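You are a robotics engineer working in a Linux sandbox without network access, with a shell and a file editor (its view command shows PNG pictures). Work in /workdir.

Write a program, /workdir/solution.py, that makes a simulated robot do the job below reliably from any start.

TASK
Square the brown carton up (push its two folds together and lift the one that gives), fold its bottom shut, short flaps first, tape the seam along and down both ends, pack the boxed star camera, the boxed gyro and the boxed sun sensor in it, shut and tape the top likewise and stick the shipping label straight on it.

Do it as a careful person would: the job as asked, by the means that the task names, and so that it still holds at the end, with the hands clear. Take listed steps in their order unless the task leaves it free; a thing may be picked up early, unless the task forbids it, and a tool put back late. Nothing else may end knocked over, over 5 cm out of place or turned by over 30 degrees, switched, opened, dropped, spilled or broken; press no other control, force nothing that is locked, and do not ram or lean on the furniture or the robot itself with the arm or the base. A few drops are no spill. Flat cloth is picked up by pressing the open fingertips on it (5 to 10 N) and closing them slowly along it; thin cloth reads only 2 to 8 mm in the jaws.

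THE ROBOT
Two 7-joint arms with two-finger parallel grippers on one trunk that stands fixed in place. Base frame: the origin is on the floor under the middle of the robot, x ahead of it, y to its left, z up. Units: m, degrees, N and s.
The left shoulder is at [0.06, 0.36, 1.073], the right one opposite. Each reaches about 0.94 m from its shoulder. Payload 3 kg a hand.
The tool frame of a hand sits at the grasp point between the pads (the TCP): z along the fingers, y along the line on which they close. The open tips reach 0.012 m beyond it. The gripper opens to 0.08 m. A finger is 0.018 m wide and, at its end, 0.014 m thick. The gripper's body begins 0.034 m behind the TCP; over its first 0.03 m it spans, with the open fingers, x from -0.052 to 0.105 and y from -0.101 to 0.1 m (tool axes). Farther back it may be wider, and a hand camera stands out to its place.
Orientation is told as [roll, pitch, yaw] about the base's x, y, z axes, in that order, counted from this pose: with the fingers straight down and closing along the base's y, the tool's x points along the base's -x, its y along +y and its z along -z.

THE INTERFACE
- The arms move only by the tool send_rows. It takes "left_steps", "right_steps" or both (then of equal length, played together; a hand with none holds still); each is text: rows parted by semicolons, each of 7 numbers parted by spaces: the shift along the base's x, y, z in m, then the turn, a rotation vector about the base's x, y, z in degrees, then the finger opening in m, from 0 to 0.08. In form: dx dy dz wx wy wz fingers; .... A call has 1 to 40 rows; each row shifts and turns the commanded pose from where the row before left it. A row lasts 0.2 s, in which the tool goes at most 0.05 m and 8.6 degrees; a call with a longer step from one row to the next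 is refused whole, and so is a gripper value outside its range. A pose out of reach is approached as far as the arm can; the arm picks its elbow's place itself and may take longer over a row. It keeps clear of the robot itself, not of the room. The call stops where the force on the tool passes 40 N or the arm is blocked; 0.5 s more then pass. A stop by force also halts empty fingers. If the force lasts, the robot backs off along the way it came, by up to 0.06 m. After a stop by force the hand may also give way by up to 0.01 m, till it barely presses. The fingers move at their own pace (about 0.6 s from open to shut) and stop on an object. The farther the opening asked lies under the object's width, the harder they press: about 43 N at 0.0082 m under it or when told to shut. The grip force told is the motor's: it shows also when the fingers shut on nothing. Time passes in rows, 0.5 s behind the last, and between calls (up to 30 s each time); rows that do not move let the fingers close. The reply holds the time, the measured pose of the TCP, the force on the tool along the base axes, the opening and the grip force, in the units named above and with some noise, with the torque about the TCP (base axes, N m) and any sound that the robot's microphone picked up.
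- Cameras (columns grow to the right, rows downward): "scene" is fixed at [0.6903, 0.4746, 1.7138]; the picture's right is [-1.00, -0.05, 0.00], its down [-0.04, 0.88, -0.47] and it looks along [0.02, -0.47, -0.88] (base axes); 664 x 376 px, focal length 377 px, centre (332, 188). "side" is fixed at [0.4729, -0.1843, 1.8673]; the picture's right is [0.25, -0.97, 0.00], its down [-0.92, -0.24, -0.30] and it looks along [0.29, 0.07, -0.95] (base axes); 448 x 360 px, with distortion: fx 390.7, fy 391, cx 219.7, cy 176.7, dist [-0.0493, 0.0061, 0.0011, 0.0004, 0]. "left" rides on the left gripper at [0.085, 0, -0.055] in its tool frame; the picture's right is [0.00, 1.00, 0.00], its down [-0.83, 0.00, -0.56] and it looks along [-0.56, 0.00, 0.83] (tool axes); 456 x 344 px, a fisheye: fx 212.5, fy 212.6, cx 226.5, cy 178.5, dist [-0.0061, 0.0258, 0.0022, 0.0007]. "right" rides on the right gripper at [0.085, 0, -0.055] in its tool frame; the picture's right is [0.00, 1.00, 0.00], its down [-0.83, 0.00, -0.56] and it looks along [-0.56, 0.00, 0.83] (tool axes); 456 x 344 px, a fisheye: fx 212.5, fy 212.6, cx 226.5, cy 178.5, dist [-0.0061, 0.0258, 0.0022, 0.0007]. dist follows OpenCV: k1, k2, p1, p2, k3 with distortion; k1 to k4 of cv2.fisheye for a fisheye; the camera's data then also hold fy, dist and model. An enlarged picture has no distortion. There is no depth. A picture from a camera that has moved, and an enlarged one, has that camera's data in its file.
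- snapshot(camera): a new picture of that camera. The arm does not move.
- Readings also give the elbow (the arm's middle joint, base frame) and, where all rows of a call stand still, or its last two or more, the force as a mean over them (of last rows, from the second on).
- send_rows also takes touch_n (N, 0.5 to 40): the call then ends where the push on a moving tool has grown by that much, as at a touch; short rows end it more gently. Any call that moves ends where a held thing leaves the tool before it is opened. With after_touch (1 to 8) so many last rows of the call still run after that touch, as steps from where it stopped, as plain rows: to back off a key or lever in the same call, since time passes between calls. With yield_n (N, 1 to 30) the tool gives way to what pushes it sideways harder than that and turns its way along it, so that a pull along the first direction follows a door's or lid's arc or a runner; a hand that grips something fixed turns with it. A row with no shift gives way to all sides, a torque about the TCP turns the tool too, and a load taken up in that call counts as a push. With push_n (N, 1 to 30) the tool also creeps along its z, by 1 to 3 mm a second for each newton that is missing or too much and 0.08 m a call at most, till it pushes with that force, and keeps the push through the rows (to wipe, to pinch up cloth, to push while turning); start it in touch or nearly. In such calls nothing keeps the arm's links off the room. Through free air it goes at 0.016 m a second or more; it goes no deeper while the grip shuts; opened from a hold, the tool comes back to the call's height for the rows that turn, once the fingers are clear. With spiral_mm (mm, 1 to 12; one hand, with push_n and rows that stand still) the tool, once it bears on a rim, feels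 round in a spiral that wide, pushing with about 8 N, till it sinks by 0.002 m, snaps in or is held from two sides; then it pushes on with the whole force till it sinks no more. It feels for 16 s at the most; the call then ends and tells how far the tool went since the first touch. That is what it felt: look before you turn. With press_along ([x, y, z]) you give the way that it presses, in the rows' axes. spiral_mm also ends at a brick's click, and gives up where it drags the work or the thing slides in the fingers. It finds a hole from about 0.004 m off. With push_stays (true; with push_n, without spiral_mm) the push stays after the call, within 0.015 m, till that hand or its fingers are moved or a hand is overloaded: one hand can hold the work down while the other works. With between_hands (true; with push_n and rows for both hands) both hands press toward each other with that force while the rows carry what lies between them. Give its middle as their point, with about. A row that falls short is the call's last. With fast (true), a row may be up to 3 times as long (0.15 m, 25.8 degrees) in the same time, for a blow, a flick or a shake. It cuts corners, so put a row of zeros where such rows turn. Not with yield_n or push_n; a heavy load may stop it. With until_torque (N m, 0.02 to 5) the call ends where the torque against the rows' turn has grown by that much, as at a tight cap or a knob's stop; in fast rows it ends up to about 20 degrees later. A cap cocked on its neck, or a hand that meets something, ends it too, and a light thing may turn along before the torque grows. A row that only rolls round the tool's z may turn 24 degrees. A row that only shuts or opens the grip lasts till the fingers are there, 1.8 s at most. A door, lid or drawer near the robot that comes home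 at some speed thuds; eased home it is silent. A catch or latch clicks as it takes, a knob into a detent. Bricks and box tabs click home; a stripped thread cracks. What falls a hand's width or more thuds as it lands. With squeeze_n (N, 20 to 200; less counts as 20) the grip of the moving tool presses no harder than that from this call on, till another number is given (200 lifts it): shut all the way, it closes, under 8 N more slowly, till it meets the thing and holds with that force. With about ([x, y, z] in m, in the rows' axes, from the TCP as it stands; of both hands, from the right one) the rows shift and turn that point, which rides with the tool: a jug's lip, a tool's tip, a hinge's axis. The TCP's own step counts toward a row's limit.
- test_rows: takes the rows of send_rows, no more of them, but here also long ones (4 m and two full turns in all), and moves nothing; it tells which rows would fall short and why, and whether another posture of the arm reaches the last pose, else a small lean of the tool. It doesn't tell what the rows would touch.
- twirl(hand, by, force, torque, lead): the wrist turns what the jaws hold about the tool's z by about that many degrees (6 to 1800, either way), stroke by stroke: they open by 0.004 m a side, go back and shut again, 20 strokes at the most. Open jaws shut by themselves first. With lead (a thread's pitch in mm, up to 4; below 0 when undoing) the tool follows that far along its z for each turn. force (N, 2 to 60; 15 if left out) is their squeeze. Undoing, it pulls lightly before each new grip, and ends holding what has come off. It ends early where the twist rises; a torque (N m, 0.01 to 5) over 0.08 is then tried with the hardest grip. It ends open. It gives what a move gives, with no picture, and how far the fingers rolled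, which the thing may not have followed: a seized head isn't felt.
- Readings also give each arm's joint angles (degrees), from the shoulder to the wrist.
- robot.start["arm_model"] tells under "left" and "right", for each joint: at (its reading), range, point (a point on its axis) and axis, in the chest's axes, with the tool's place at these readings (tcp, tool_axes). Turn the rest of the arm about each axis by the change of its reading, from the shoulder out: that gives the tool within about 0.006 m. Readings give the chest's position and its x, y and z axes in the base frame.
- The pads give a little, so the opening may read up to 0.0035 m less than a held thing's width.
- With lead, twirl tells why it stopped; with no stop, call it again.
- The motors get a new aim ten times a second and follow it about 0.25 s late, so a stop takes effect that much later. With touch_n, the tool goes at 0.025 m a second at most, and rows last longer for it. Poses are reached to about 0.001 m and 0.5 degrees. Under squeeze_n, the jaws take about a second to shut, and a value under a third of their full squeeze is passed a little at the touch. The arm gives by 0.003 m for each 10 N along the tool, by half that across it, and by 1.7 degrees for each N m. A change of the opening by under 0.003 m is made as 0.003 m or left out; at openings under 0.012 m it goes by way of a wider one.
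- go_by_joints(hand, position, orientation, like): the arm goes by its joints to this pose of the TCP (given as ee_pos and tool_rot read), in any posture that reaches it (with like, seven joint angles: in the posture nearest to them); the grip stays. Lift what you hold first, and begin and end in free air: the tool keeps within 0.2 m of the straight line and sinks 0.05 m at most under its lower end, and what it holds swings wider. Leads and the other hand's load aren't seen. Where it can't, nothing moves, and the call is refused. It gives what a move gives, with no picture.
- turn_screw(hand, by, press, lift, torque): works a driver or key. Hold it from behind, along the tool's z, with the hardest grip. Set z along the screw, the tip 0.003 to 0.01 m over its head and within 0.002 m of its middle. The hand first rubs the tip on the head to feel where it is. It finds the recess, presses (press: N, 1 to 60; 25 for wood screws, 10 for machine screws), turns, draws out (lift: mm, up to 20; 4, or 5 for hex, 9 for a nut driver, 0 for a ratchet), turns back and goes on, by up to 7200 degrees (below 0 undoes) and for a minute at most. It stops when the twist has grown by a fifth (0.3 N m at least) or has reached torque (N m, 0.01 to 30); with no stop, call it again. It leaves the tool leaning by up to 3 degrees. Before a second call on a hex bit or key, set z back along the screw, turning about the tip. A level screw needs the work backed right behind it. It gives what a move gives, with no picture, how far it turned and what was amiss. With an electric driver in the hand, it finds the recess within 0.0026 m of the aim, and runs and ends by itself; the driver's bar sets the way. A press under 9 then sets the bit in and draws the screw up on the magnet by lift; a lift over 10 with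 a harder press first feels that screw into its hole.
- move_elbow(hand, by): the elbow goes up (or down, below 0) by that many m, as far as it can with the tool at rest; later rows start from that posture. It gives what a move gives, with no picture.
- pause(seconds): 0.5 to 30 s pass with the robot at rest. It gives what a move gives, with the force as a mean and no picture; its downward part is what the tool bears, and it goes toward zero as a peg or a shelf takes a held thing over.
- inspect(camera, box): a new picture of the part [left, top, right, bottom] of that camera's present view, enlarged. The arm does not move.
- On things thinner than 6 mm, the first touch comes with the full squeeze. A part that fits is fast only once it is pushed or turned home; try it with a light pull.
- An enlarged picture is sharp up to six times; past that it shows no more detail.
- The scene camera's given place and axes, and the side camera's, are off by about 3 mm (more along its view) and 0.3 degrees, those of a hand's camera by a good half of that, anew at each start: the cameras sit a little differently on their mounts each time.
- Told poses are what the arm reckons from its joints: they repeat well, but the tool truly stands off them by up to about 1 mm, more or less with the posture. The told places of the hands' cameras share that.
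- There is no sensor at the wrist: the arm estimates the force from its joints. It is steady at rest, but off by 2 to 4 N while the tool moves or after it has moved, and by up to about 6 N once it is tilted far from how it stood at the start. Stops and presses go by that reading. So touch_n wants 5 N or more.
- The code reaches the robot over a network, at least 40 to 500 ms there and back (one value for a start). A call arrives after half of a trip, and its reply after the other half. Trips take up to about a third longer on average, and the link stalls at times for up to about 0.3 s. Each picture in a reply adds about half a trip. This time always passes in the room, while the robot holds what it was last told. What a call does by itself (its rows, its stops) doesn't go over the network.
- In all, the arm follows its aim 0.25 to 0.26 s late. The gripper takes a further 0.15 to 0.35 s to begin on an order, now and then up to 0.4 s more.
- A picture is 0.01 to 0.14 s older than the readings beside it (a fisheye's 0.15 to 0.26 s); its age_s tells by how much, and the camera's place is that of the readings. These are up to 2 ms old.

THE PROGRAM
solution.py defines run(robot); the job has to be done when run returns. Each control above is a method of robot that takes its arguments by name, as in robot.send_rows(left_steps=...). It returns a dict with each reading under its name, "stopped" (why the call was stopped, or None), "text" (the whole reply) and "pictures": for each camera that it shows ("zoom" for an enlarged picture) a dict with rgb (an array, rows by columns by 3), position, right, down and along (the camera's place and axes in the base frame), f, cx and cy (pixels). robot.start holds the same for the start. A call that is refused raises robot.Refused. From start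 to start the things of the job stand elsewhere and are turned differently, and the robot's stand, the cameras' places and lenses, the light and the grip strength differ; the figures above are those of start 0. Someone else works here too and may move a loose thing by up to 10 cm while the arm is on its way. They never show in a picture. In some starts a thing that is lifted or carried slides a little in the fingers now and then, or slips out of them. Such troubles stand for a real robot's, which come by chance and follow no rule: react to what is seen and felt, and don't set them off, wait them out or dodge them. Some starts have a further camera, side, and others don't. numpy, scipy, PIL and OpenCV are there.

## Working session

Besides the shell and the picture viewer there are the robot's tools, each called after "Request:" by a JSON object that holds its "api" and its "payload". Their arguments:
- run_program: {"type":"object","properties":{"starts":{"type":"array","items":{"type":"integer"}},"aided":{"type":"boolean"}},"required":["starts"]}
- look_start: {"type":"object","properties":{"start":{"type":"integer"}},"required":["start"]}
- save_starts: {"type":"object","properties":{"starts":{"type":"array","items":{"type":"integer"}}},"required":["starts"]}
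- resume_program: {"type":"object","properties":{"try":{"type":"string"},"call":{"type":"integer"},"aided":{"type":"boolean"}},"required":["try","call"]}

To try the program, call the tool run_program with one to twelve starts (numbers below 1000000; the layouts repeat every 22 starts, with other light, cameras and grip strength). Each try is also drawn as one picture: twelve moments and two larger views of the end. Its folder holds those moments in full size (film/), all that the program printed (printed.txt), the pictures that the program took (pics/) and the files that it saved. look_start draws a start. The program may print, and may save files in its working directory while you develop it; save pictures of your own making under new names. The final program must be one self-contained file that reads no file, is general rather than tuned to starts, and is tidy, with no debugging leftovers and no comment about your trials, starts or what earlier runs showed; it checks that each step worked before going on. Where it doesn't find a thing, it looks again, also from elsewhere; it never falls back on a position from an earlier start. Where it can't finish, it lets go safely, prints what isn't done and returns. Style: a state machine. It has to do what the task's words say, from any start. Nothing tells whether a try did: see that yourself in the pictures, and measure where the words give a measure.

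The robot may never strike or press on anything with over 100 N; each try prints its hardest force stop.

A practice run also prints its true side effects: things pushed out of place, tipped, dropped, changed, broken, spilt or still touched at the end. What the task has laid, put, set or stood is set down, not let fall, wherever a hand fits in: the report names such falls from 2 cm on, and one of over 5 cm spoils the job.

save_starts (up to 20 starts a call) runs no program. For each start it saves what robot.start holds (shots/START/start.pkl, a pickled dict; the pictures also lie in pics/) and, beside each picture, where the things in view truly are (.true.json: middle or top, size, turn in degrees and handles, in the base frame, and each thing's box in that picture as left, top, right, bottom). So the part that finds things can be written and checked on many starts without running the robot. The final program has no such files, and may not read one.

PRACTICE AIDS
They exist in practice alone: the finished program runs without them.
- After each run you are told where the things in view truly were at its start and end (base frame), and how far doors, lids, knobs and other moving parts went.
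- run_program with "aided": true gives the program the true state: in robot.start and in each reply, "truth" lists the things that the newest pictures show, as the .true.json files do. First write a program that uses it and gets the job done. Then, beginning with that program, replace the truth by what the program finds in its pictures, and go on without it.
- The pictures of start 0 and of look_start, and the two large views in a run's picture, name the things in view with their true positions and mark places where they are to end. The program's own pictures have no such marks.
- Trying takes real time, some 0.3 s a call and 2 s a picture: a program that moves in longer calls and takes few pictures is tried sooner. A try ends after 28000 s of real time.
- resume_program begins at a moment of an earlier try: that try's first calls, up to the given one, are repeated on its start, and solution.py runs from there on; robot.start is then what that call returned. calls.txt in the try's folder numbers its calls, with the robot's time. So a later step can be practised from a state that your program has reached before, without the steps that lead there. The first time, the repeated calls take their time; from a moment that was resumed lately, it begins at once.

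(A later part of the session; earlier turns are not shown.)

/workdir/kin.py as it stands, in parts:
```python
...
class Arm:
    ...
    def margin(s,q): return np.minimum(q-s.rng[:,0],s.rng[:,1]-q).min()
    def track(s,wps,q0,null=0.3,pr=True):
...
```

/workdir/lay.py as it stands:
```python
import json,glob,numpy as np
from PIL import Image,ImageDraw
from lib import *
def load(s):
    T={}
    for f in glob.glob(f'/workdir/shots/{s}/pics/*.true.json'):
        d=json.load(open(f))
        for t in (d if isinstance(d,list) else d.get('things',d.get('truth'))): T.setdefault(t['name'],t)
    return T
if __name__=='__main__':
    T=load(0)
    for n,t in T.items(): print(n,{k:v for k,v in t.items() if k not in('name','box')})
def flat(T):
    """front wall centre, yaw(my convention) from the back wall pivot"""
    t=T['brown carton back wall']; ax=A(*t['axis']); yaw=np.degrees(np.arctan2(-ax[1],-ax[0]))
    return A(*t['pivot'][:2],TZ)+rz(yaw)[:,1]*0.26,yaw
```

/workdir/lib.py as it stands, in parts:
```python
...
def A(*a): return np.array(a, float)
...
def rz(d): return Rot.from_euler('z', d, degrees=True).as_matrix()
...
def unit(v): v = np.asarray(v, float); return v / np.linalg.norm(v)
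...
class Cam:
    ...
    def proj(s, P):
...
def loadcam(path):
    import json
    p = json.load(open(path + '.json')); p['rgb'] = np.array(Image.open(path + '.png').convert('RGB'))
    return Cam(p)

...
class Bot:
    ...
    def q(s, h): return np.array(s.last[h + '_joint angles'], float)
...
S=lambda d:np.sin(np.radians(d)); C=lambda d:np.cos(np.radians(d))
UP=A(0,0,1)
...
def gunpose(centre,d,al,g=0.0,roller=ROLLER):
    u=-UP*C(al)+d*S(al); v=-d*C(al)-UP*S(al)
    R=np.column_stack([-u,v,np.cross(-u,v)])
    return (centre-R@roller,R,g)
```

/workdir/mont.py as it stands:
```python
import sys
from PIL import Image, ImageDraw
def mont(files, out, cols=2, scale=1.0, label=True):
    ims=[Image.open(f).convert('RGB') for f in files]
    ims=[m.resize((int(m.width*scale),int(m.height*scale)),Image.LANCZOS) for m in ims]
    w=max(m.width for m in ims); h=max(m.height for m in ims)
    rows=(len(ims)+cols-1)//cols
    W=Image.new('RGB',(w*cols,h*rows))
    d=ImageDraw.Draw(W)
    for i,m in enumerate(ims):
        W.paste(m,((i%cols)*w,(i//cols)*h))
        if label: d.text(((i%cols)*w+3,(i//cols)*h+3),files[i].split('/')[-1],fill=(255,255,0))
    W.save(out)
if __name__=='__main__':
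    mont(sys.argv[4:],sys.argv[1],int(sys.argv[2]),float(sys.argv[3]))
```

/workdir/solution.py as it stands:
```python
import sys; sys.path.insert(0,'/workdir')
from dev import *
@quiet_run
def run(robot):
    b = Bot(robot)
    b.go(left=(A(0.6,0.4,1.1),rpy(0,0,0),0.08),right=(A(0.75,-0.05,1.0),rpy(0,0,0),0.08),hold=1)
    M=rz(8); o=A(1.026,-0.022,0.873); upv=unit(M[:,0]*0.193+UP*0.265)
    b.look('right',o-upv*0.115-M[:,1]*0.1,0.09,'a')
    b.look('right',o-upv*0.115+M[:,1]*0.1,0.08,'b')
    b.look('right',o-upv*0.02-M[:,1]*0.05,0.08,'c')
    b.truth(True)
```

Request:
{"api": "run_program", "payload": {"starts": [1], "aided": true}}

```text
start 1: the program ran to its end; ended at 4 s after 7 calls; force stops 0; side effects: none; picture: runs/043_start1/film.png
truly, at the start (base frame, m): brown carton middle [0.725, 0.125, 0.742], turned -103.0 degrees; boxed star camera middle [0.732, -0.48, 0.761], turned -41.0 degrees; brown carton inside top [0.681, 0.136, 0.818], turned -103.0 degrees; boxed gyro middle [0.604, 0.357, 0.76], turned 165.0 degrees; boxed sun sensor middle [0.915, 0.281, 0.756], turned 58.0 degrees; shipping label middle [0.782, 0.42, 0.815], turned -92.0 degrees; red tape gun middle [0.697, -0.212, 0.769], turned 4.0 degrees; brown carton back wall middle [0.69, -0.021, 0.751], turned to 178.0 degrees (shut 90.0, open 0.0); brown carton back bottom flap middle [0.603, 0.0, 0.751], turned to 0.0 degrees (shut 90.0, open 0.0); brown carton back top flap middle [0.776, -0.041, 0.751], turned to 0.0 degrees (shut 90.0, open 0.0); brown carton left bottom flap middle [0.65, 0.179, 0.748], turned to 0.0 degrees (shut 90.0, open 0.0); brown carton front bottom flap middle [0.638, 0.146, 0.742], turned to 0.0 degrees (shut 90.0, open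 0.0); brown carton front top flap middle [0.811, 0.105, 0.742], turned to 0.0 degrees (shut 90.0, open 0.0); brown carton left wall middle [0.733, 0.159, 0.748], turned to 2.0 degrees (shut 90.0, open 0.0); brown carton left top flap middle [0.815, 0.14, 0.748], turned to 0.0 degrees (shut 90.0, open 0.0); leaflet middle [1.026, -0.022, 0.873], turned -82.0 degrees
truly, at the end (base frame, m): brown carton middle [0.725, 0.125, 0.742], turned -103.0 degrees; boxed star camera middle [0.732, -0.48, 0.761], turned -41.0 degrees; brown carton inside top [0.681, 0.136, 0.818], turned -103.0 degrees; boxed gyro middle [0.604, 0.357, 0.76], turned 165.0 degrees; boxed sun sensor middle [0.915, 0.281, 0.756], turned 58.0 degrees; shipping label middle [0.782, 0.42, 0.815], turned -92.0 degrees; brown carton back top flap middle [0.776, -0.041, 0.751], turned to 0.0 degrees (shut 90.0, open 0.0); brown carton back wall middle [0.69, -0.021, 0.751], turned to 178.0 degrees (shut 90.0, open 0.0); red tape gun middle [0.697, -0.212, 0.769], turned 4.0 degrees; brown carton back bottom flap middle [0.603, 0.0, 0.751], turned to 0.0 degrees (shut 90.0, open 0.0); brown carton front top flap middle [0.811, 0.105, 0.742], turned to 0.0 degrees (shut 90.0, open 0.0); brown carton left top flap middle [0.815, 0.14, 0.748], turned to 0.0 degrees (shut 90.0, open 0.0); leaflet middle [1.026, -0.022, 0.873], turned -82.0 degrees; brown carton left wall middle [0.733, 0.159, 0.748], turned to 2.0 degrees (shut 90.0, open 0.0); brown carton front bottom flap middle [0.638, 0.146, 0.742], turned to 0.0 degrees (shut 90.0, open 0.0); brown carton left bottom flap middle [0.65, 0.179, 0.748], turned to 0.0 degrees (shut 90.0, open 0.0)
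truly, parts that move: brown carton back wall turns from 90 (shut) to 0 (open) degrees: 178 at the start, 178 to 178 on the way, 178 at the end; brown carton back bottom flap turns from 90 (shut) to 0 (open) degrees: 0 at the start, 0 to 0 on the way, 0 at the end; brown carton back top flap turns from 90 (shut) to 0 (open) degrees: 0 at the start, 0 to 0 on the way, 0 at the end; brown carton left bottom flap turns from 90 (shut) to 0 (open) degrees: 0 at the start, 0 to 0 on the way, 0 at the end; brown carton front bottom flap turns from 90 (shut) to 0 (open) degrees: 0 at the start, 0 to 0 on the way, 0 at the end; brown carton front top flap turns from 90 (shut) to 0 (open) degrees: 0 at the start, 0 to 0 on the way, 0 at the end; brown carton left wall turns from 90 (shut) to 0 (open) degrees: 2 at the start, 2 to 2 on the way, 2 at the end; brown carton left top flap turns from 90 (shut) to 0 (open) degrees: 0 at the start, 0 to 0 on the way, 0 at the end
```

```bash
cd /workdir; R=$(ls -d runs/* | tail -1); python mont.py v/a.png 3 1.0 $R/a.png $R/b.png $R/c.png; python -c "
from PIL import Image; print(Image.open('$R/a.png').size)"; cat $R/a.json
```

```text
(456, 456)
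{"position": [0.6658, -0.0507, 1.0553], "right": [-0.0006, 1.0, -0.0004], "down": [0.8265, 0.0008, 0.5629], "along": [0.5629, -0.0, -0.8265], "f": 924.5, "cx": 432.7, "cy": -23.9, "age_s": 0.228}
```

View /workdir/v/a.png

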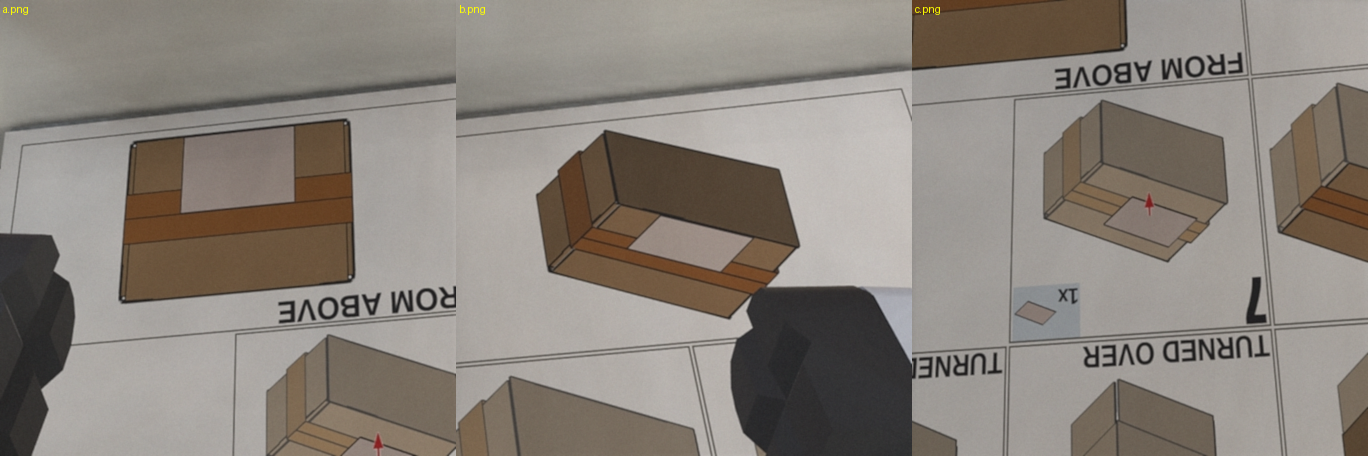

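```bash
cd /workdir; grep -h yawturn runs/0{19,20,21,22,23,24,25}_start0/solution.py | sort | uniq -c; cut -c1-170 runs/018_start0/log.txt | head -24; cat > t12.py <<'E'
from lib import *
import glob
from lay import load, flat
rows={}
def samp(c,P):
    uv=c.proj(P).reshape(-1,2); ok=(uv[:,0]>15)&(uv[:,0]<440)&(uv[:,1]>5)&(uv[:,1]<220)
    return c.rgb[uv[ok,1].astype(int),uv[ok,0].astype(int)].astype(float)
for d in sorted(glob.glob('shots/*')):
    s=int(d.split('/')[-1]); T=load(s%22); T.update(load(s%22+22))
    for h in ('left','right'):
        c=loadcam(f'{d}/pics/000_{h}')
        g=np.array([(x,y,0.74) for x in np.arange(0.55,0.9,0.02) for y in np.arange(-0.55,0.55,0.02)])
        px=samp(c,g)
        if len(px)<50: continue
        sat=(px.max(1)-px.min(1))/px.max(1).clip(1); w=np.median(px[(sat<0.25)&(px.max(1)>70)],0)
        def add(n,P):
            p=samp(c,np.array(P))
            if len(p): rows.setdefault(n,[]).append(np.median(p/w,0))
        rows.setdefault('white',[]).append(w/100)
        cc,yaw=flat(T); add('carton',[cc+rz(yaw)@A(a,b,0.01) for a in(-.08,0,.08) for b in(-.2,-.1,0.05)])
        if 'red tape gun' in T:
            t=T['red tape gun']; G=lambda *p: A(*t['centre'][:2],0.74)+rz(t['yaw'])@A(*p)
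            add('handle',[G(x,-0.017,0.04) for x in(-.13,-.1,-.06)]); add('hub',[G(0.036,0.008,0.056)]); add('roll',[G(0.036+.046*C(a),0.008+.046*S(a),0.054) for a in range(0,360,45)]); add('rollside',[G(0.036-.054*C(a),0.008+.054*S(a),0.035) for a in (-10,0,10,20)])
        for n in ('boxed star camera','boxed gyro','boxed sun sensor'):
            t=T[n]; sx,sy,sz=t['size']; add(n,[A(*t['centre'])+rz(t['yaw'])@A(a*(sx/2-.004),b*(sy/2-.004),sz/2) for a in(-1,0,1) for b in(-1,1)])
            o=unit((c.o-A(*t['centre']))*A(1,1,0)); add(n+' side',[A(*t['centre'])+o*0.02+A(0,0,dz) for dz in (-0.012,-0.008)])
        t=T['shipping label']; L=lambda a,b,z=0: A(*t['centre'])+rz(t['yaw']+90)@A(a,b,z)
        add('feeder',[L(0.02,0.049),L(0.02,-0.049),L(0.072,0)]); add('label',[L(-0.054,0),L(-0.04,0.034),L(-0.04,-0.034)]); add('band',[L(-0.008,0.03),L(-0.008,-0.03)])
for n,r in rows.items():
    r=np.array(r); q=lambda x: np.percentile(x,[8,50,92]).round(2)
    print(f'{n:24s}',len(r),'max',q(r.max(1)),'g/r',q(r[:,1]/r[:,0]),'b/r',q(r[:,2]/r[:,0]),'b/g',q(r[:,2]/r[:,1]))
E
python t12.py
```

```text
      1     yawturn(b,'right',A(0.6605,0.002,0.9135),0,O,70)
      1     yawturn(b,'right',A(0.661,0.001,0.9135),0,O,70)
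3 t6 down left wall=2.0 c [0.746, 0.009, 0.742] -93.0 0 | L [0.7508, 0.1361, 0.7537] [-0.4, 2.5, 4.8] | R [0.7334, -0.2663, 0.7589] [0.1, -0.9, 1.2] 
4 t8 push left wall=2.0 c [0.748, 0.009, 0.742] -93.0 0 | L [0.7527, 0.1281, 0.7544] [0.7, 17.2, 4.5] | R [0.7341, -0.2586, 0.7576] [-2.4, -14.5, 4.4] 
5 t10 arc (10, 0) left wall=2.0 c [0.747, 0.009, 0.747] -93.0 3 | L [0.7523, 0.1289, 0.7543] [1.3, 18.3, 3.1] | R [0.7339, -0.2571, 0.777] [0.6, -16.1, 1.2] 
6 t12 arc (30, 0) left wall=2.0 c [0.748, 0.015, 0.762] -93.0 11 | L [0.7531, 0.1333, 0.7542] [-1.4, 15.5, 3.0] | R [0.7346, -0.2454, 0.8273] [-0.3, -18.3, 4.1] 
7 t14 arc (55, 2) left wall=53.7 c [0.747, 0.009, 0.745] -93.0 2 | L [0.7515, 0.1315, 0.7594] [0.0, 6.1, -0.2] | R [0.7364, -0.1991, 0.8746] [-0.9, -5.1, 5.6] 
8 t17 arc (90, 15) left wall=90.7 c [0.746, 0.011, 0.774] -93.0 16 | L [0.7511, 0.1312, 0.8112] [1.1, 3.0, 0.4] | R [0.7387, -0.1409, 0.9038] [1.9, -3.9, -0.7] 
9 t20 arc (115, 32) left wall=115.5 c [0.66, 0.013, 0.809] -90.0 33 | L [0.6593, 0.1185, 0.8751] [0.5, 2.3, 1.8] | R [0.6592, -0.1094, 0.9117] [-1.2, -1.5, -1.5] 
10 t23 arc (147, 59) left wall=135.1 c [0.664, 0.041, 0.847] -90.0 61 | L [0.6641, 0.1072, 0.9485] [-2.8, 31.0, 5.9] | R [0.6634, -0.0685, 0.9059] [1.6, -31.0, -4.1] 
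11 t26 arc (115, 30) left wall=116.0 c [0.66, 0.011, 0.799] -90.0 31 | L [0.6593, 0.1188, 0.8606] [-0.3, 2.2, 1.4] | R [0.6592, -0.1068, 0.9059] [-0.2, -0.8, 0.9] 
12 t28 arc (100, 14) left wall=99.3 c [0.66, 0.005, 0.77] -90.0 15 | L [0.6597, 0.1261, 0.8019] [0.0, 7.3, 4.9] | R [0.6596, -0.1221, 0.9068] [0.2, -1.4, 7.5] 
13 t30 arc (90, 8) left wall=89.4 c [0.66, 0.003, 0.758] -90.0 9 | L [0.6593, 0.1258, 0.7798] [-0.7, 5.7, 1.5] | R [0.6597, -0.1369, 0.9053] [-2.3, -3.0, 7.6] 
14 t32 arc (85, 8) left wall=79.3 c [0.66, 0.005, 0.742] -90.0 0 | L [0.6593, 0.1409, 0.7712] [-0.6, 0.4, 2.4] | R [0.6588, -0.1681, 0.9078] [-0.6, -0.9, 0.3] 
15 t34 free left wall=79.3 c [0.66, 0.005, 0.742] -90.0 0 | L [0.6591, 0.1612, 0.8211] [-0.7, 0.1, 1.1] | R [0.6592, -0.1977, 0.928] [-0.5, -0.9, 1.1] 
   truth: brown carton: [0.66, 0.005, 0.742] y-90.0 t0; boxed star camera: [0.8, -0.554, 0.761] y-23.0 t0; inside: [0.615, 0.005, 0.818] y-90.0 tNone; boxed gyro: [0.612,
18 t38 at left wall=80.4 c [0.659, 0.007, 0.742] -90.0 0 | L [0.6579, 0.1484, 0.8203] [-2.0, 0.6, 4.6] | R [0.6577, -0.1379, 0.8216] [-2.3, 0.0, -0.9] 
19 t40 press left wall=88.7 c [0.661, 0.007, 0.742] -89.0 0 | L [0.659, 0.1332, 0.8209] [-1.8, 14.6, 4.4] | R [0.6596, -0.1237, 0.8207] [-0.8, -11.2, -0.9] 
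20 t46 turned left wall=89.0 c [0.584, 0.0, 0.873] -90.0 90 | L [0.6628, 0.1275, 0.8746] [-0.7, 14.3, 2.5] | R [0.6628, -0.1293, 0.8742] [1.6, -10.5, -0.5] 
21 t47 set left wall=89.4 c [0.584, 0.0, 0.866] -90.0 90 | L [0.6632, 0.1277, 0.8672] [-2.7, 14.5, 8.2] | R [0.6635, -0.1288, 0.8687] [1.0, -11.7, 8.2] 
22 t49 open left wall=89.2 c [0.583, 0.0, 0.866] -90.0 90 | L [0.6604, 0.1473, 0.8661] [-1.7, -1.3, 2.1] | R [0.6611, -0.1493, 0.8665] [-2.0, 4.5, 0.4] 
23 t51 away left wall=89.2 c [0.583, 0.0, 0.866] -90.0 90 | L [0.6593, 0.2079, 0.9876] [-1.5, 0.3, 1.0] | R [0.6596, -0.2095, 0.9876] [-0.2, 1.7, -1.1] 
   truth: brown carton: [0.583, 0.0, 0.866] y-90.0 t90; boxed star camera: [0.8, -0.554, 0.761] y-23.0 t0; inside: [0.66, 0.0, 0.911] y-90.0 tNone; boxed gyro: [0.612, 0.
white                    121 max [1.23 1.44 1.77] g/r [0.95 0.98 1.01] b/r [0.89 0.95 1.  ] b/g [0.94 0.96 0.99]
carton                   121 max [0.7  0.79 0.87] g/r [0.78 0.8  0.81] b/r [0.56 0.58 0.6 ] b/g [0.71 0.73 0.74]
roll                     80 max [0.67 0.75 0.83] g/r [0.64 0.66 0.69] b/r [0.31 0.34 0.43] b/g [0.48 0.52 0.63]
boxed gyro               90 max [0.75 0.88 1.02] g/r [1.09 1.35 1.58] b/r [1.35 2.19 2.86] b/g [1.24 1.63 1.83]
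boxed gyro side          94 max [0.56 0.78 0.98] g/r [1.3  1.54 1.69] b/r [2.05 2.88 3.26] b/g [1.6  1.87 1.96]
boxed sun sensor         60 max [1.   1.12 1.31] g/r [0.84 0.86 0.9 ] b/r [0.32 0.44 0.57] b/g [0.38 0.51 0.65]
boxed sun sensor side    62 max [0.65 0.88 1.07] g/r [0.81 0.83 0.87] b/r [0.23 0.28 0.44] b/g [0.27 0.34 0.5 ]
handle                   85 max [0.66 0.77 0.83] g/r [0.33 0.35 0.43] b/r [0.3  0.32 0.41] b/g [0.88 0.93 0.97]
rollside                 79 max [0.5  0.57 0.7 ] g/r [0.64 0.67 0.75] b/r [0.28 0.33 0.54] b/g [0.43 0.48 0.72]
boxed star camera side   60 max [0.38 0.49 0.61] g/r [1.78 2.06 2.26] b/r [1.23 1.39 1.52] b/g [0.63 0.68 0.74]
hub                      52 max [0.67 0.77 0.86] g/r [0.32 0.35 0.39] b/r [0.3  0.33 0.37] b/g [0.87 0.93 0.97]
boxed star camera        56 max [0.54 0.62 0.72] g/r [1.24 1.61 1.95] b/r [1.04 1.17 1.33] b/g [0.67 0.74 0.84]
feeder                   26 max [0.4  0.45 0.72] g/r [0.98 1.06 1.09] b/r [1.02 1.17 1.22] b/g [1.03 1.1  1.14]
label                    42 max [1.07 1.37 1.52] g/r [0.99 1.   1.02] b/r [1.   1.02 1.04] b/g [1.   1.02 1.04]
band                     28 max [0.84 1.12 1.37] g/r [0.36 0.76 0.9 ] b/r [0.35 0.75 0.92] b/g [0.94 1.   1.02]
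```

```bash
cd /workdir; python mont.py v/a.png 4 1.0 runs/038_start0/s1.png runs/039_start0/s1.png runs/039_start0/s1_full.png runs/039_start0/s7.png runs/038_start0/s2.png runs/038_start0/s3.png runs/038_start0/s4.png runs/004_start0/feed.png
```

```text
(no output)
```

View /workdir/v/a.png

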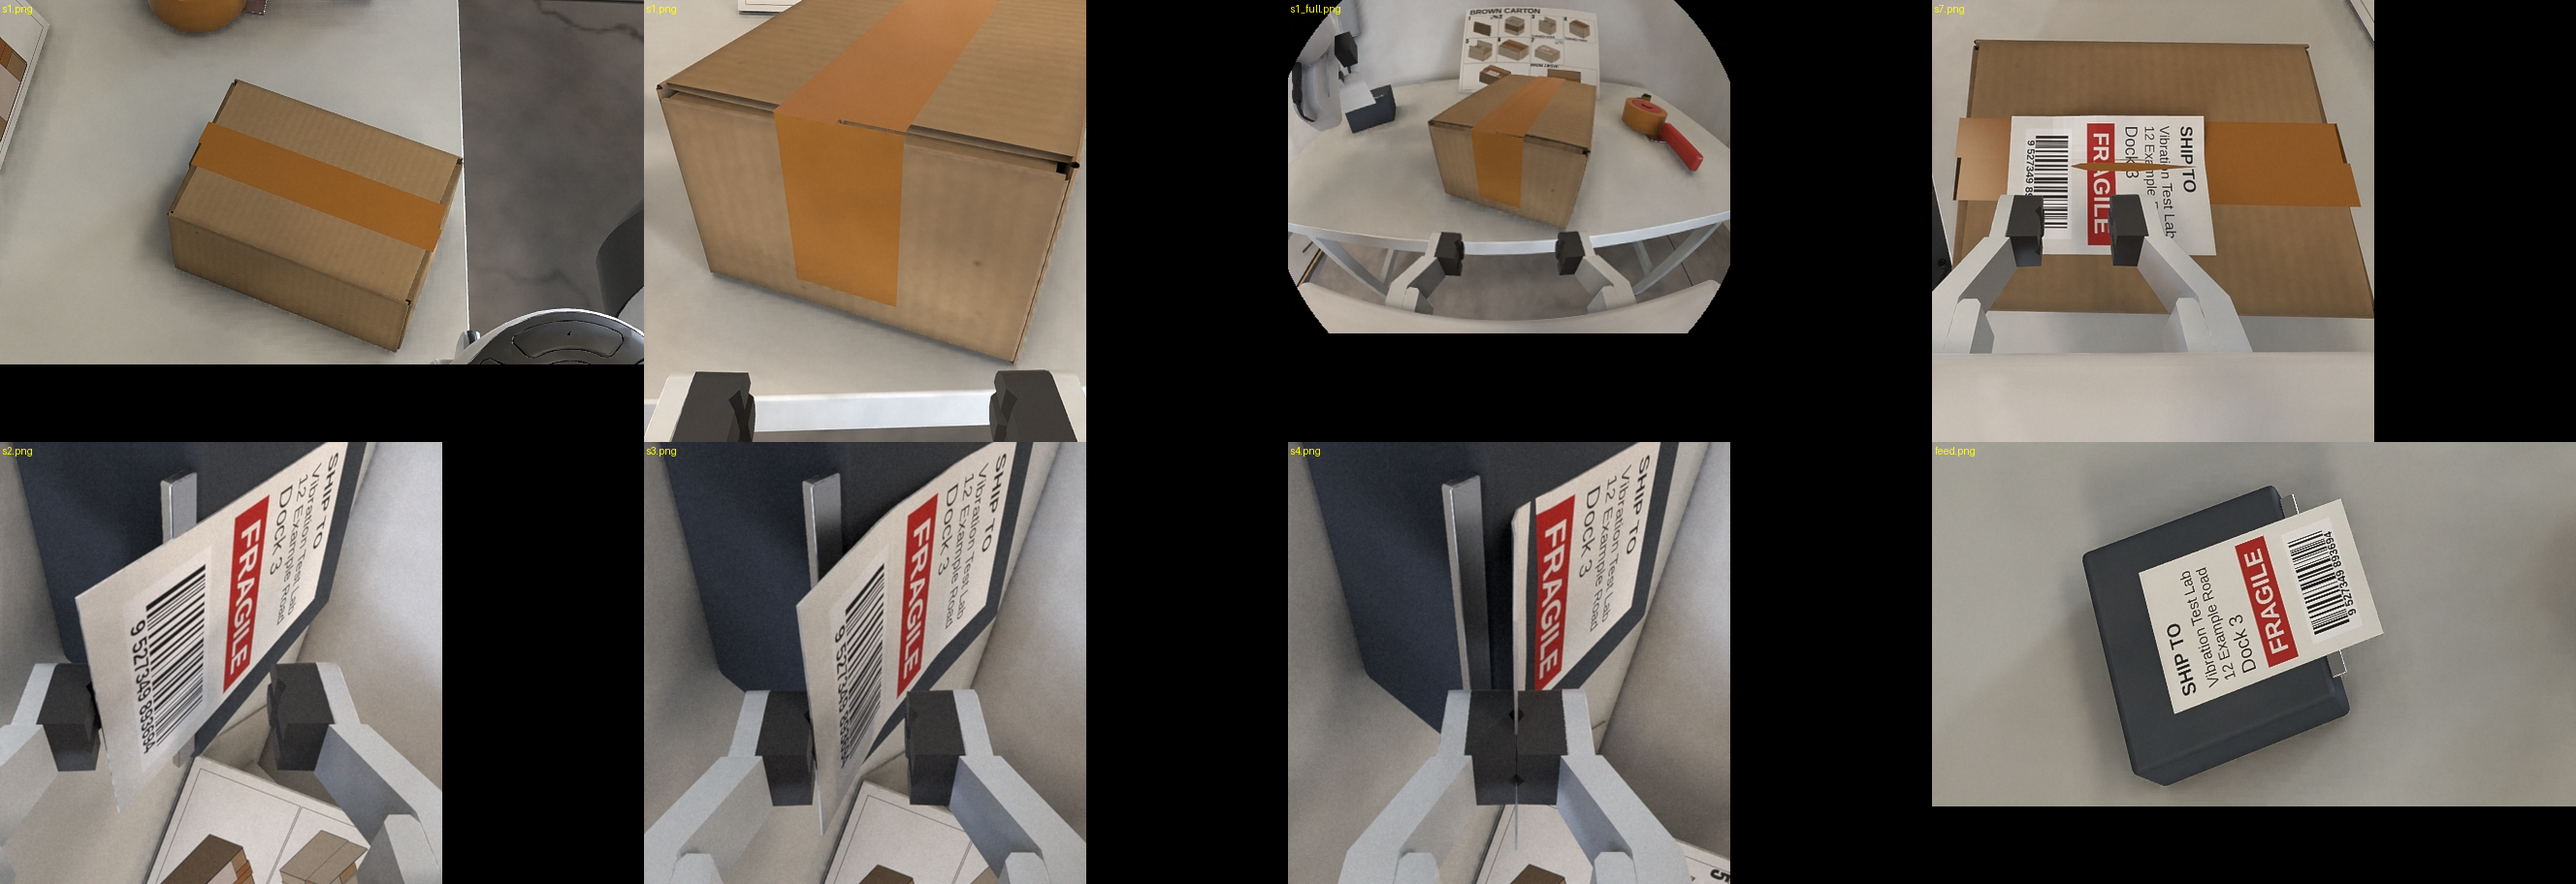

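```bash
cd /workdir; cat > t13.py <<'E'
from dev import *; from kin import *
path=[(-0.16,0.08,30),(-0.145,-0.05,30),(-0.12,-0.05,30),(-0.1,0.003,25),(0,0.003,5),(0.05,0.002,-25),(0.085,0,-55),(0.104,0,-70),(0.134,-0.014,-85),(0.119,-0.06,-85),(0.12,-0.06,-35),(0.17,0.1,-35)]
for y in (-0.14,-0.05,0.03,0.1):
  for seam in (55,70,80,90,100):
    out=[]
    for z in (0.847,0.921):
        O=A(0.663,y,z); d=rz(seam)[:,1]
        W=[gunpose(O+d*x+UP*zz,d,al) for x,zz,al in path]
        o=ARM['right'].track(W,[-47,54,59,88,61,52,90],null=0.1,pr=False)
        m=[ARM['right'].margin(q) for q,_,_ in o]; k=int(np.argmin(m))
        out.append(f'err {max(e for _,e,_ in o)*1000:.0f} margin {min(m):.0f} at {k} q={o[k][0].round().astype(int).tolist()} q4min {min(q[3] for q,_,_ in o):.0f}')
    print(y,seam,' | '.join(out))
E
time python t13.py
```

```text
-0.14 55 err 0 margin 5 at 11 q=[-83, 28, 121, 146, 159, 37, -42] q4min 75 | err 0 margin 4 at 8 q=[-39, 38, 75, 152, 160, 61, -113] q4min 74
-0.14 70 err 0 margin 13 at 0 q=[-17, 73, 41, 39, 56, 63, 106] q4min 39 | err 0 margin 7 at 0 q=[-14, 68, 37, 35, 59, 65, 112] q4min 35
-0.14 80 err 35 margin 0 at 1 q=[-8, 99, 87, 13, 3, 73, 110] q4min 13 | err 38 margin 0 at 0 q=[-6, 82, 67, 12, 23, 74, 119] q4min 12
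-0.14 90 err 68 margin 1 at 2 q=[-9, 98, 86, 18, 2, 79, 110] q4min 18 | err 77 margin 0 at 0 q=[-8, 81, 76, 18, 14, 78, 119] q4min 18
-0.14 100 err 335 margin 0 at 4 q=[0, 99, 0, 6, 90, 108, 95] q4min 6 | err 343 margin 0 at 0 q=[-6, 81, 78, 19, 11, 84, 119] q4min 6
-0.05 55 err 2 margin 0 at 11 q=[-116, 5, 163, 137, 164, 42, -27] q4min 74 | err 2 margin 0 at 7 q=[-37, 56, 81, 138, 164, 47, -116] q4min 74
-0.05 70 err 0 margin 14 at 0 q=[-9, 72, 38, 38, 61, 57, 105] q4min 38 | err 0 margin 7 at 0 q=[-6, 69, 35, 33, 62, 58, 112] q4min 33
-0.05 80 err 365 margin 0 at 3 q=[6, 95, 73, 6, 18, 73, 109] q4min 6 | err 48 margin 0 at 0 q=[-4, 80, 72, 20, 18, 64, 119] q4min 20
-0.05 90 err 342 margin 0 at 4 q=[9, 99, 0, 6, 91, 92, 97] q4min 6 | err 378 margin 0 at 0 q=[-4, 80, 77, 24, 14, 68, 119] q4min 6
-0.05 100 err 325 margin 0 at 4 q=[9, 99, 1, 6, 90, 99, 95] q4min 6 | err 348 margin 0 at 0 q=[2, 81, 78, 17, 11, 78, 119] q4min 6
0.03 55 err 6 margin 0 at 11 q=[134, 45, -88, 126, 164, 44, 17] q4min 70 | err 5 margin 0 at 6 q=[-21, 34, 71, 125, 164, 44, -79] q4min 70
0.03 70 err 3 margin 1 at 1 q=[-4, 98, 85, 27, 10, 47, 107] q4min 27 | err 6 margin 0 at 0 q=[-1, 78, 62, 25, 30, 49, 119] q4min 25
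0.03 80 err 367 margin 0 at 3 q=[10, 94, 76, 6, 16, 64, 108] q4min 6 | err 51 margin 0 at 8 q=[-37, 99, 69, 153, -23, -33, 5] q4min 29
0.03 90 err 335 margin 0 at 4 q=[16, 99, 0, 6, 90, 83, 97] q4min 6 | err 381 margin 0 at 0 q=[4, 80, 78, 20, 12, 65, 119] q4min 6
0.03 100 err 307 margin 0 at 4 q=[18, 99, 21, 6, 70, 92, 95] q4min 6 | err 349 margin 0 at 0 q=[7, 81, 79, 16, 10, 73, 119] q4min 6
0.1 55 err 19 margin 0 at 6 q=[-19, 94, 82, 112, 164, 39, -136] q4min 63 | err 7 margin 0 at 6 q=[-18, 75, 82, 113, 164, 40, -122] q4min 64
0.1 70 err 22 margin 0 at 1 q=[-3, 99, 89, 35, 6, 38, 106] q4min 28 | err 52 margin 0 at 6 q=[-19, 96, 90, 131, 0, -33, 29] q4min 32
0.1 80 err 67 margin 0 at 2 q=[9, 99, 90, 16, 4, 54, 109] q4min 16 | err 83 margin 0 at 0 q=[8, 80, 75, 18, 14, 54, 119] q4min 18
0.1 90 err 108 margin 0 at 2 q=[-1, 99, 89, 36, 2, 52, 110] q4min 36 | err 121 margin 1 at 0 q=[0, 79, 82, 34, 10, 53, 118] q4min 34
0.1 100 err 131 margin 0 at 1 q=[5, 99, 90, 28, -1, 58, 112] q4min 28 | err 159 margin 1 at 0 q=[0, 79, 84, 37, 8, 58, 118] q4min 37
real	0m7.410s
user	0m7.447s
sys	0m0.046s
```

```bash
cd /workdir; cat > t13.py <<'E'
from dev import *; from kin import *
path=[(-0.15,0.06,30),(-0.14,-0.05,30),(-0.12,-0.05,30),(-0.1,0.003,25),(0,0.003,5),(0.05,0.002,-25),(0.085,0,-55),(0.104,0,-70),(0.134,-0.014,-85),(0.119,-0.06,-85),(0.12,-0.06,-35),(0.16,-0.05,-35)]
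for y in (-0.05,-0.01,0.03):
 for x in (0.625,0.645,0.663):
  for seam in (62,66,70,74):
    out=[]
    for z in (0.847,0.921):
        O=A(x,y,z); d=rz(seam)[:,1]
        W=[gunpose(O+d*xx+UP*zz,d,al) for xx,zz,al in path]
        o=ARM['right'].track(W,[-47,54,59,88,61,52,90],null=0.1,pr=False)
        m=[ARM['right'].margin(q) for q,_,_ in o]; k=int(np.argmin(m))
        out.append(f'err {max(e for _,e,_ in o)*1000:.0f} margin {min(m):.0f} at {k} q4 {min(q[3] for q,_,_ in o):.0f} q5 {max(q[4] for q,_,_ in o):.0f} q6 {min(q[5] for q,_,_ in o):.0f}')
    print(y,x,seam,' | '.join(out))
E
python t13.py
```

```text
-0.05 0.625 62 err 0 margin 10 at 7 q4 78 q5 154 q6 32 | err 0 margin 3 at 7 q4 79 q5 161 q6 32
-0.05 0.625 66 err 0 margin 16 at 7 q4 72 q5 148 q6 38 | err 4 margin 0 at 8 q4 73 q5 164 q6 38
-0.05 0.625 70 err 0 margin 21 at 8 q4 65 q5 143 q6 42 | err 0 margin 3 at 9 q4 66 q5 161 q6 44
-0.05 0.625 74 err 0 margin 20 at 8 q4 57 q5 136 q6 46 | err 0 margin 14 at 8 q4 58 q5 147 q6 42
-0.05 0.645 62 err 0 margin 11 at 7 q4 71 q5 153 q6 33 | err 10 margin 0 at 8 q4 73 q5 164 q6 32
-0.05 0.645 66 err 0 margin 17 at 8 q4 64 q5 147 q6 38 | err 0 margin 0 at 8 q4 66 q5 164 q6 39
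-0.05 0.645 70 err 0 margin 23 at 8 q4 56 q5 141 q6 42 | err 0 margin 14 at 7 q4 57 q5 150 q6 39
-0.05 0.645 74 err 0 margin 18 at 0 q4 44 q5 134 q6 47 | err 0 margin 13 at 0 q4 45 q5 143 q6 42
-0.05 0.663 62 err 0 margin 13 at 7 q4 64 q5 151 q6 34 | err 0 margin 5 at 8 q4 66 q5 159 q6 34
-0.05 0.663 66 err 0 margin 18 at 8 q4 56 q5 146 q6 39 | err 0 margin 1 at 8 q4 57 q5 163 q6 40
-0.05 0.663 70 err 0 margin 19 at 0 q4 44 q5 140 q6 43 | err 0 margin 13 at 0 q4 45 q5 147 q6 38
-0.05 0.663 74 err 362 margin 0 at 2 q4 6 q5 89 q6 57 | err 4 margin 0 at 0 q4 27 q5 139 q6 38
-0.01 0.625 62 err 0 margin 7 at 7 q4 76 q5 157 q6 30 | err 0 margin 0 at 7 q4 78 q5 164 q6 29
-0.01 0.625 66 err 0 margin 11 at 7 q4 70 q5 153 q6 35 | err 9 margin 0 at 8 q4 71 q5 164 q6 34
-0.01 0.625 70 err 0 margin 17 at 8 q4 63 q5 147 q6 39 | err 0 margin 0 at 8 q4 64 q5 164 q6 40
-0.01 0.625 74 err 0 margin 23 at 0 q4 54 q5 141 q6 42 | err 0 margin 14 at 7 q4 55 q5 150 q6 39
-0.01 0.645 62 err 0 margin 8 at 7 q4 70 q5 156 q6 30 | err 0 margin 2 at 7 q4 71 q5 162 q6 29
-0.01 0.645 66 err 0 margin 13 at 8 q4 62 q5 151 q6 35 | err 0 margin 6 at 8 q4 64 q5 158 q6 35
-0.01 0.645 70 err 0 margin 18 at 8 q4 53 q5 146 q6 40 | err 0 margin 1 at 8 q4 55 q5 163 q6 41
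-0.01 0.645 74 err 0 margin 17 at 0 q4 39 q5 140 q6 43 | err 0 margin 11 at 0 q4 41 q5 146 q6 39
-0.01 0.663 62 err 0 margin 9 at 7 q4 62 q5 155 q6 31 | err 0 margin 3 at 7 q4 64 q5 161 q6 30
-0.01 0.663 66 err 0 margin 14 at 8 q4 53 q5 150 q6 36 | err 0 margin 7 at 8 q4 55 q5 157 q6 34
-0.01 0.663 70 err 0 margin 18 at 0 q4 39 q5 144 q6 40 | err 0 margin 12 at 0 q4 42 q5 151 q6 36
-0.01 0.663 74 err 363 margin 0 at 3 q4 6 q5 89 q6 46 | err 11 margin 0 at 0 q4 20 q5 142 q6 17
0.03 0.625 62 err 0 margin 5 at 7 q4 74 q5 159 q6 29 | err 2 margin 0 at 7 q4 75 q5 164 q6 26
0.03 0.625 66 err 0 margin 8 at 7 q4 67 q5 156 q6 31 | err 0 margin 2 at 7 q4 69 q5 162 q6 31
0.03 0.625 70 err 0 margin 13 at 8 q4 60 q5 151 q6 36 | err 0 margin 6 at 8 q4 61 q5 158 q6 34
0.03 0.625 74 err 0 margin 19 at 8 q4 50 q5 145 q6 40 | err 0 margin 12 at 8 q4 51 q5 152 q6 36
0.03 0.645 62 err 0 margin 5 at 7 q4 67 q5 159 q6 28 | err 1 margin 0 at 7 q4 68 q5 164 q6 26
0.03 0.645 66 err 0 margin 10 at 7 q4 59 q5 154 q6 32 | err 0 margin 4 at 8 q4 61 q5 160 q6 31
0.03 0.645 70 err 0 margin 15 at 8 q4 49 q5 149 q6 37 | err 0 margin 8 at 8 q4 50 q5 156 q6 33
0.03 0.645 74 err 1 margin 11 at 1 q4 25 q5 143 q6 39 | err 0 margin 7 at 0 q4 30 q5 150 q6 37
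0.03 0.663 62 err 0 margin 6 at 7 q4 59 q5 158 q6 28 | err 0 margin 0 at 7 q4 61 q5 164 q6 26
0.03 0.663 66 err 0 margin 11 at 8 q4 49 q5 153 q6 33 | err 0 margin 5 at 8 q4 51 q5 159 q6 33
0.03 0.663 70 err 0 margin 13 at 1 q4 26 q5 148 q6 38 | err 0 margin 9 at 0 q4 33 q5 155 q6 34
0.03 0.663 74 err 17 margin 0 at 1 q4 21 q5 139 q6 17 | err 18 margin 1 at 0 q4 30 q5 146 q6 5
```

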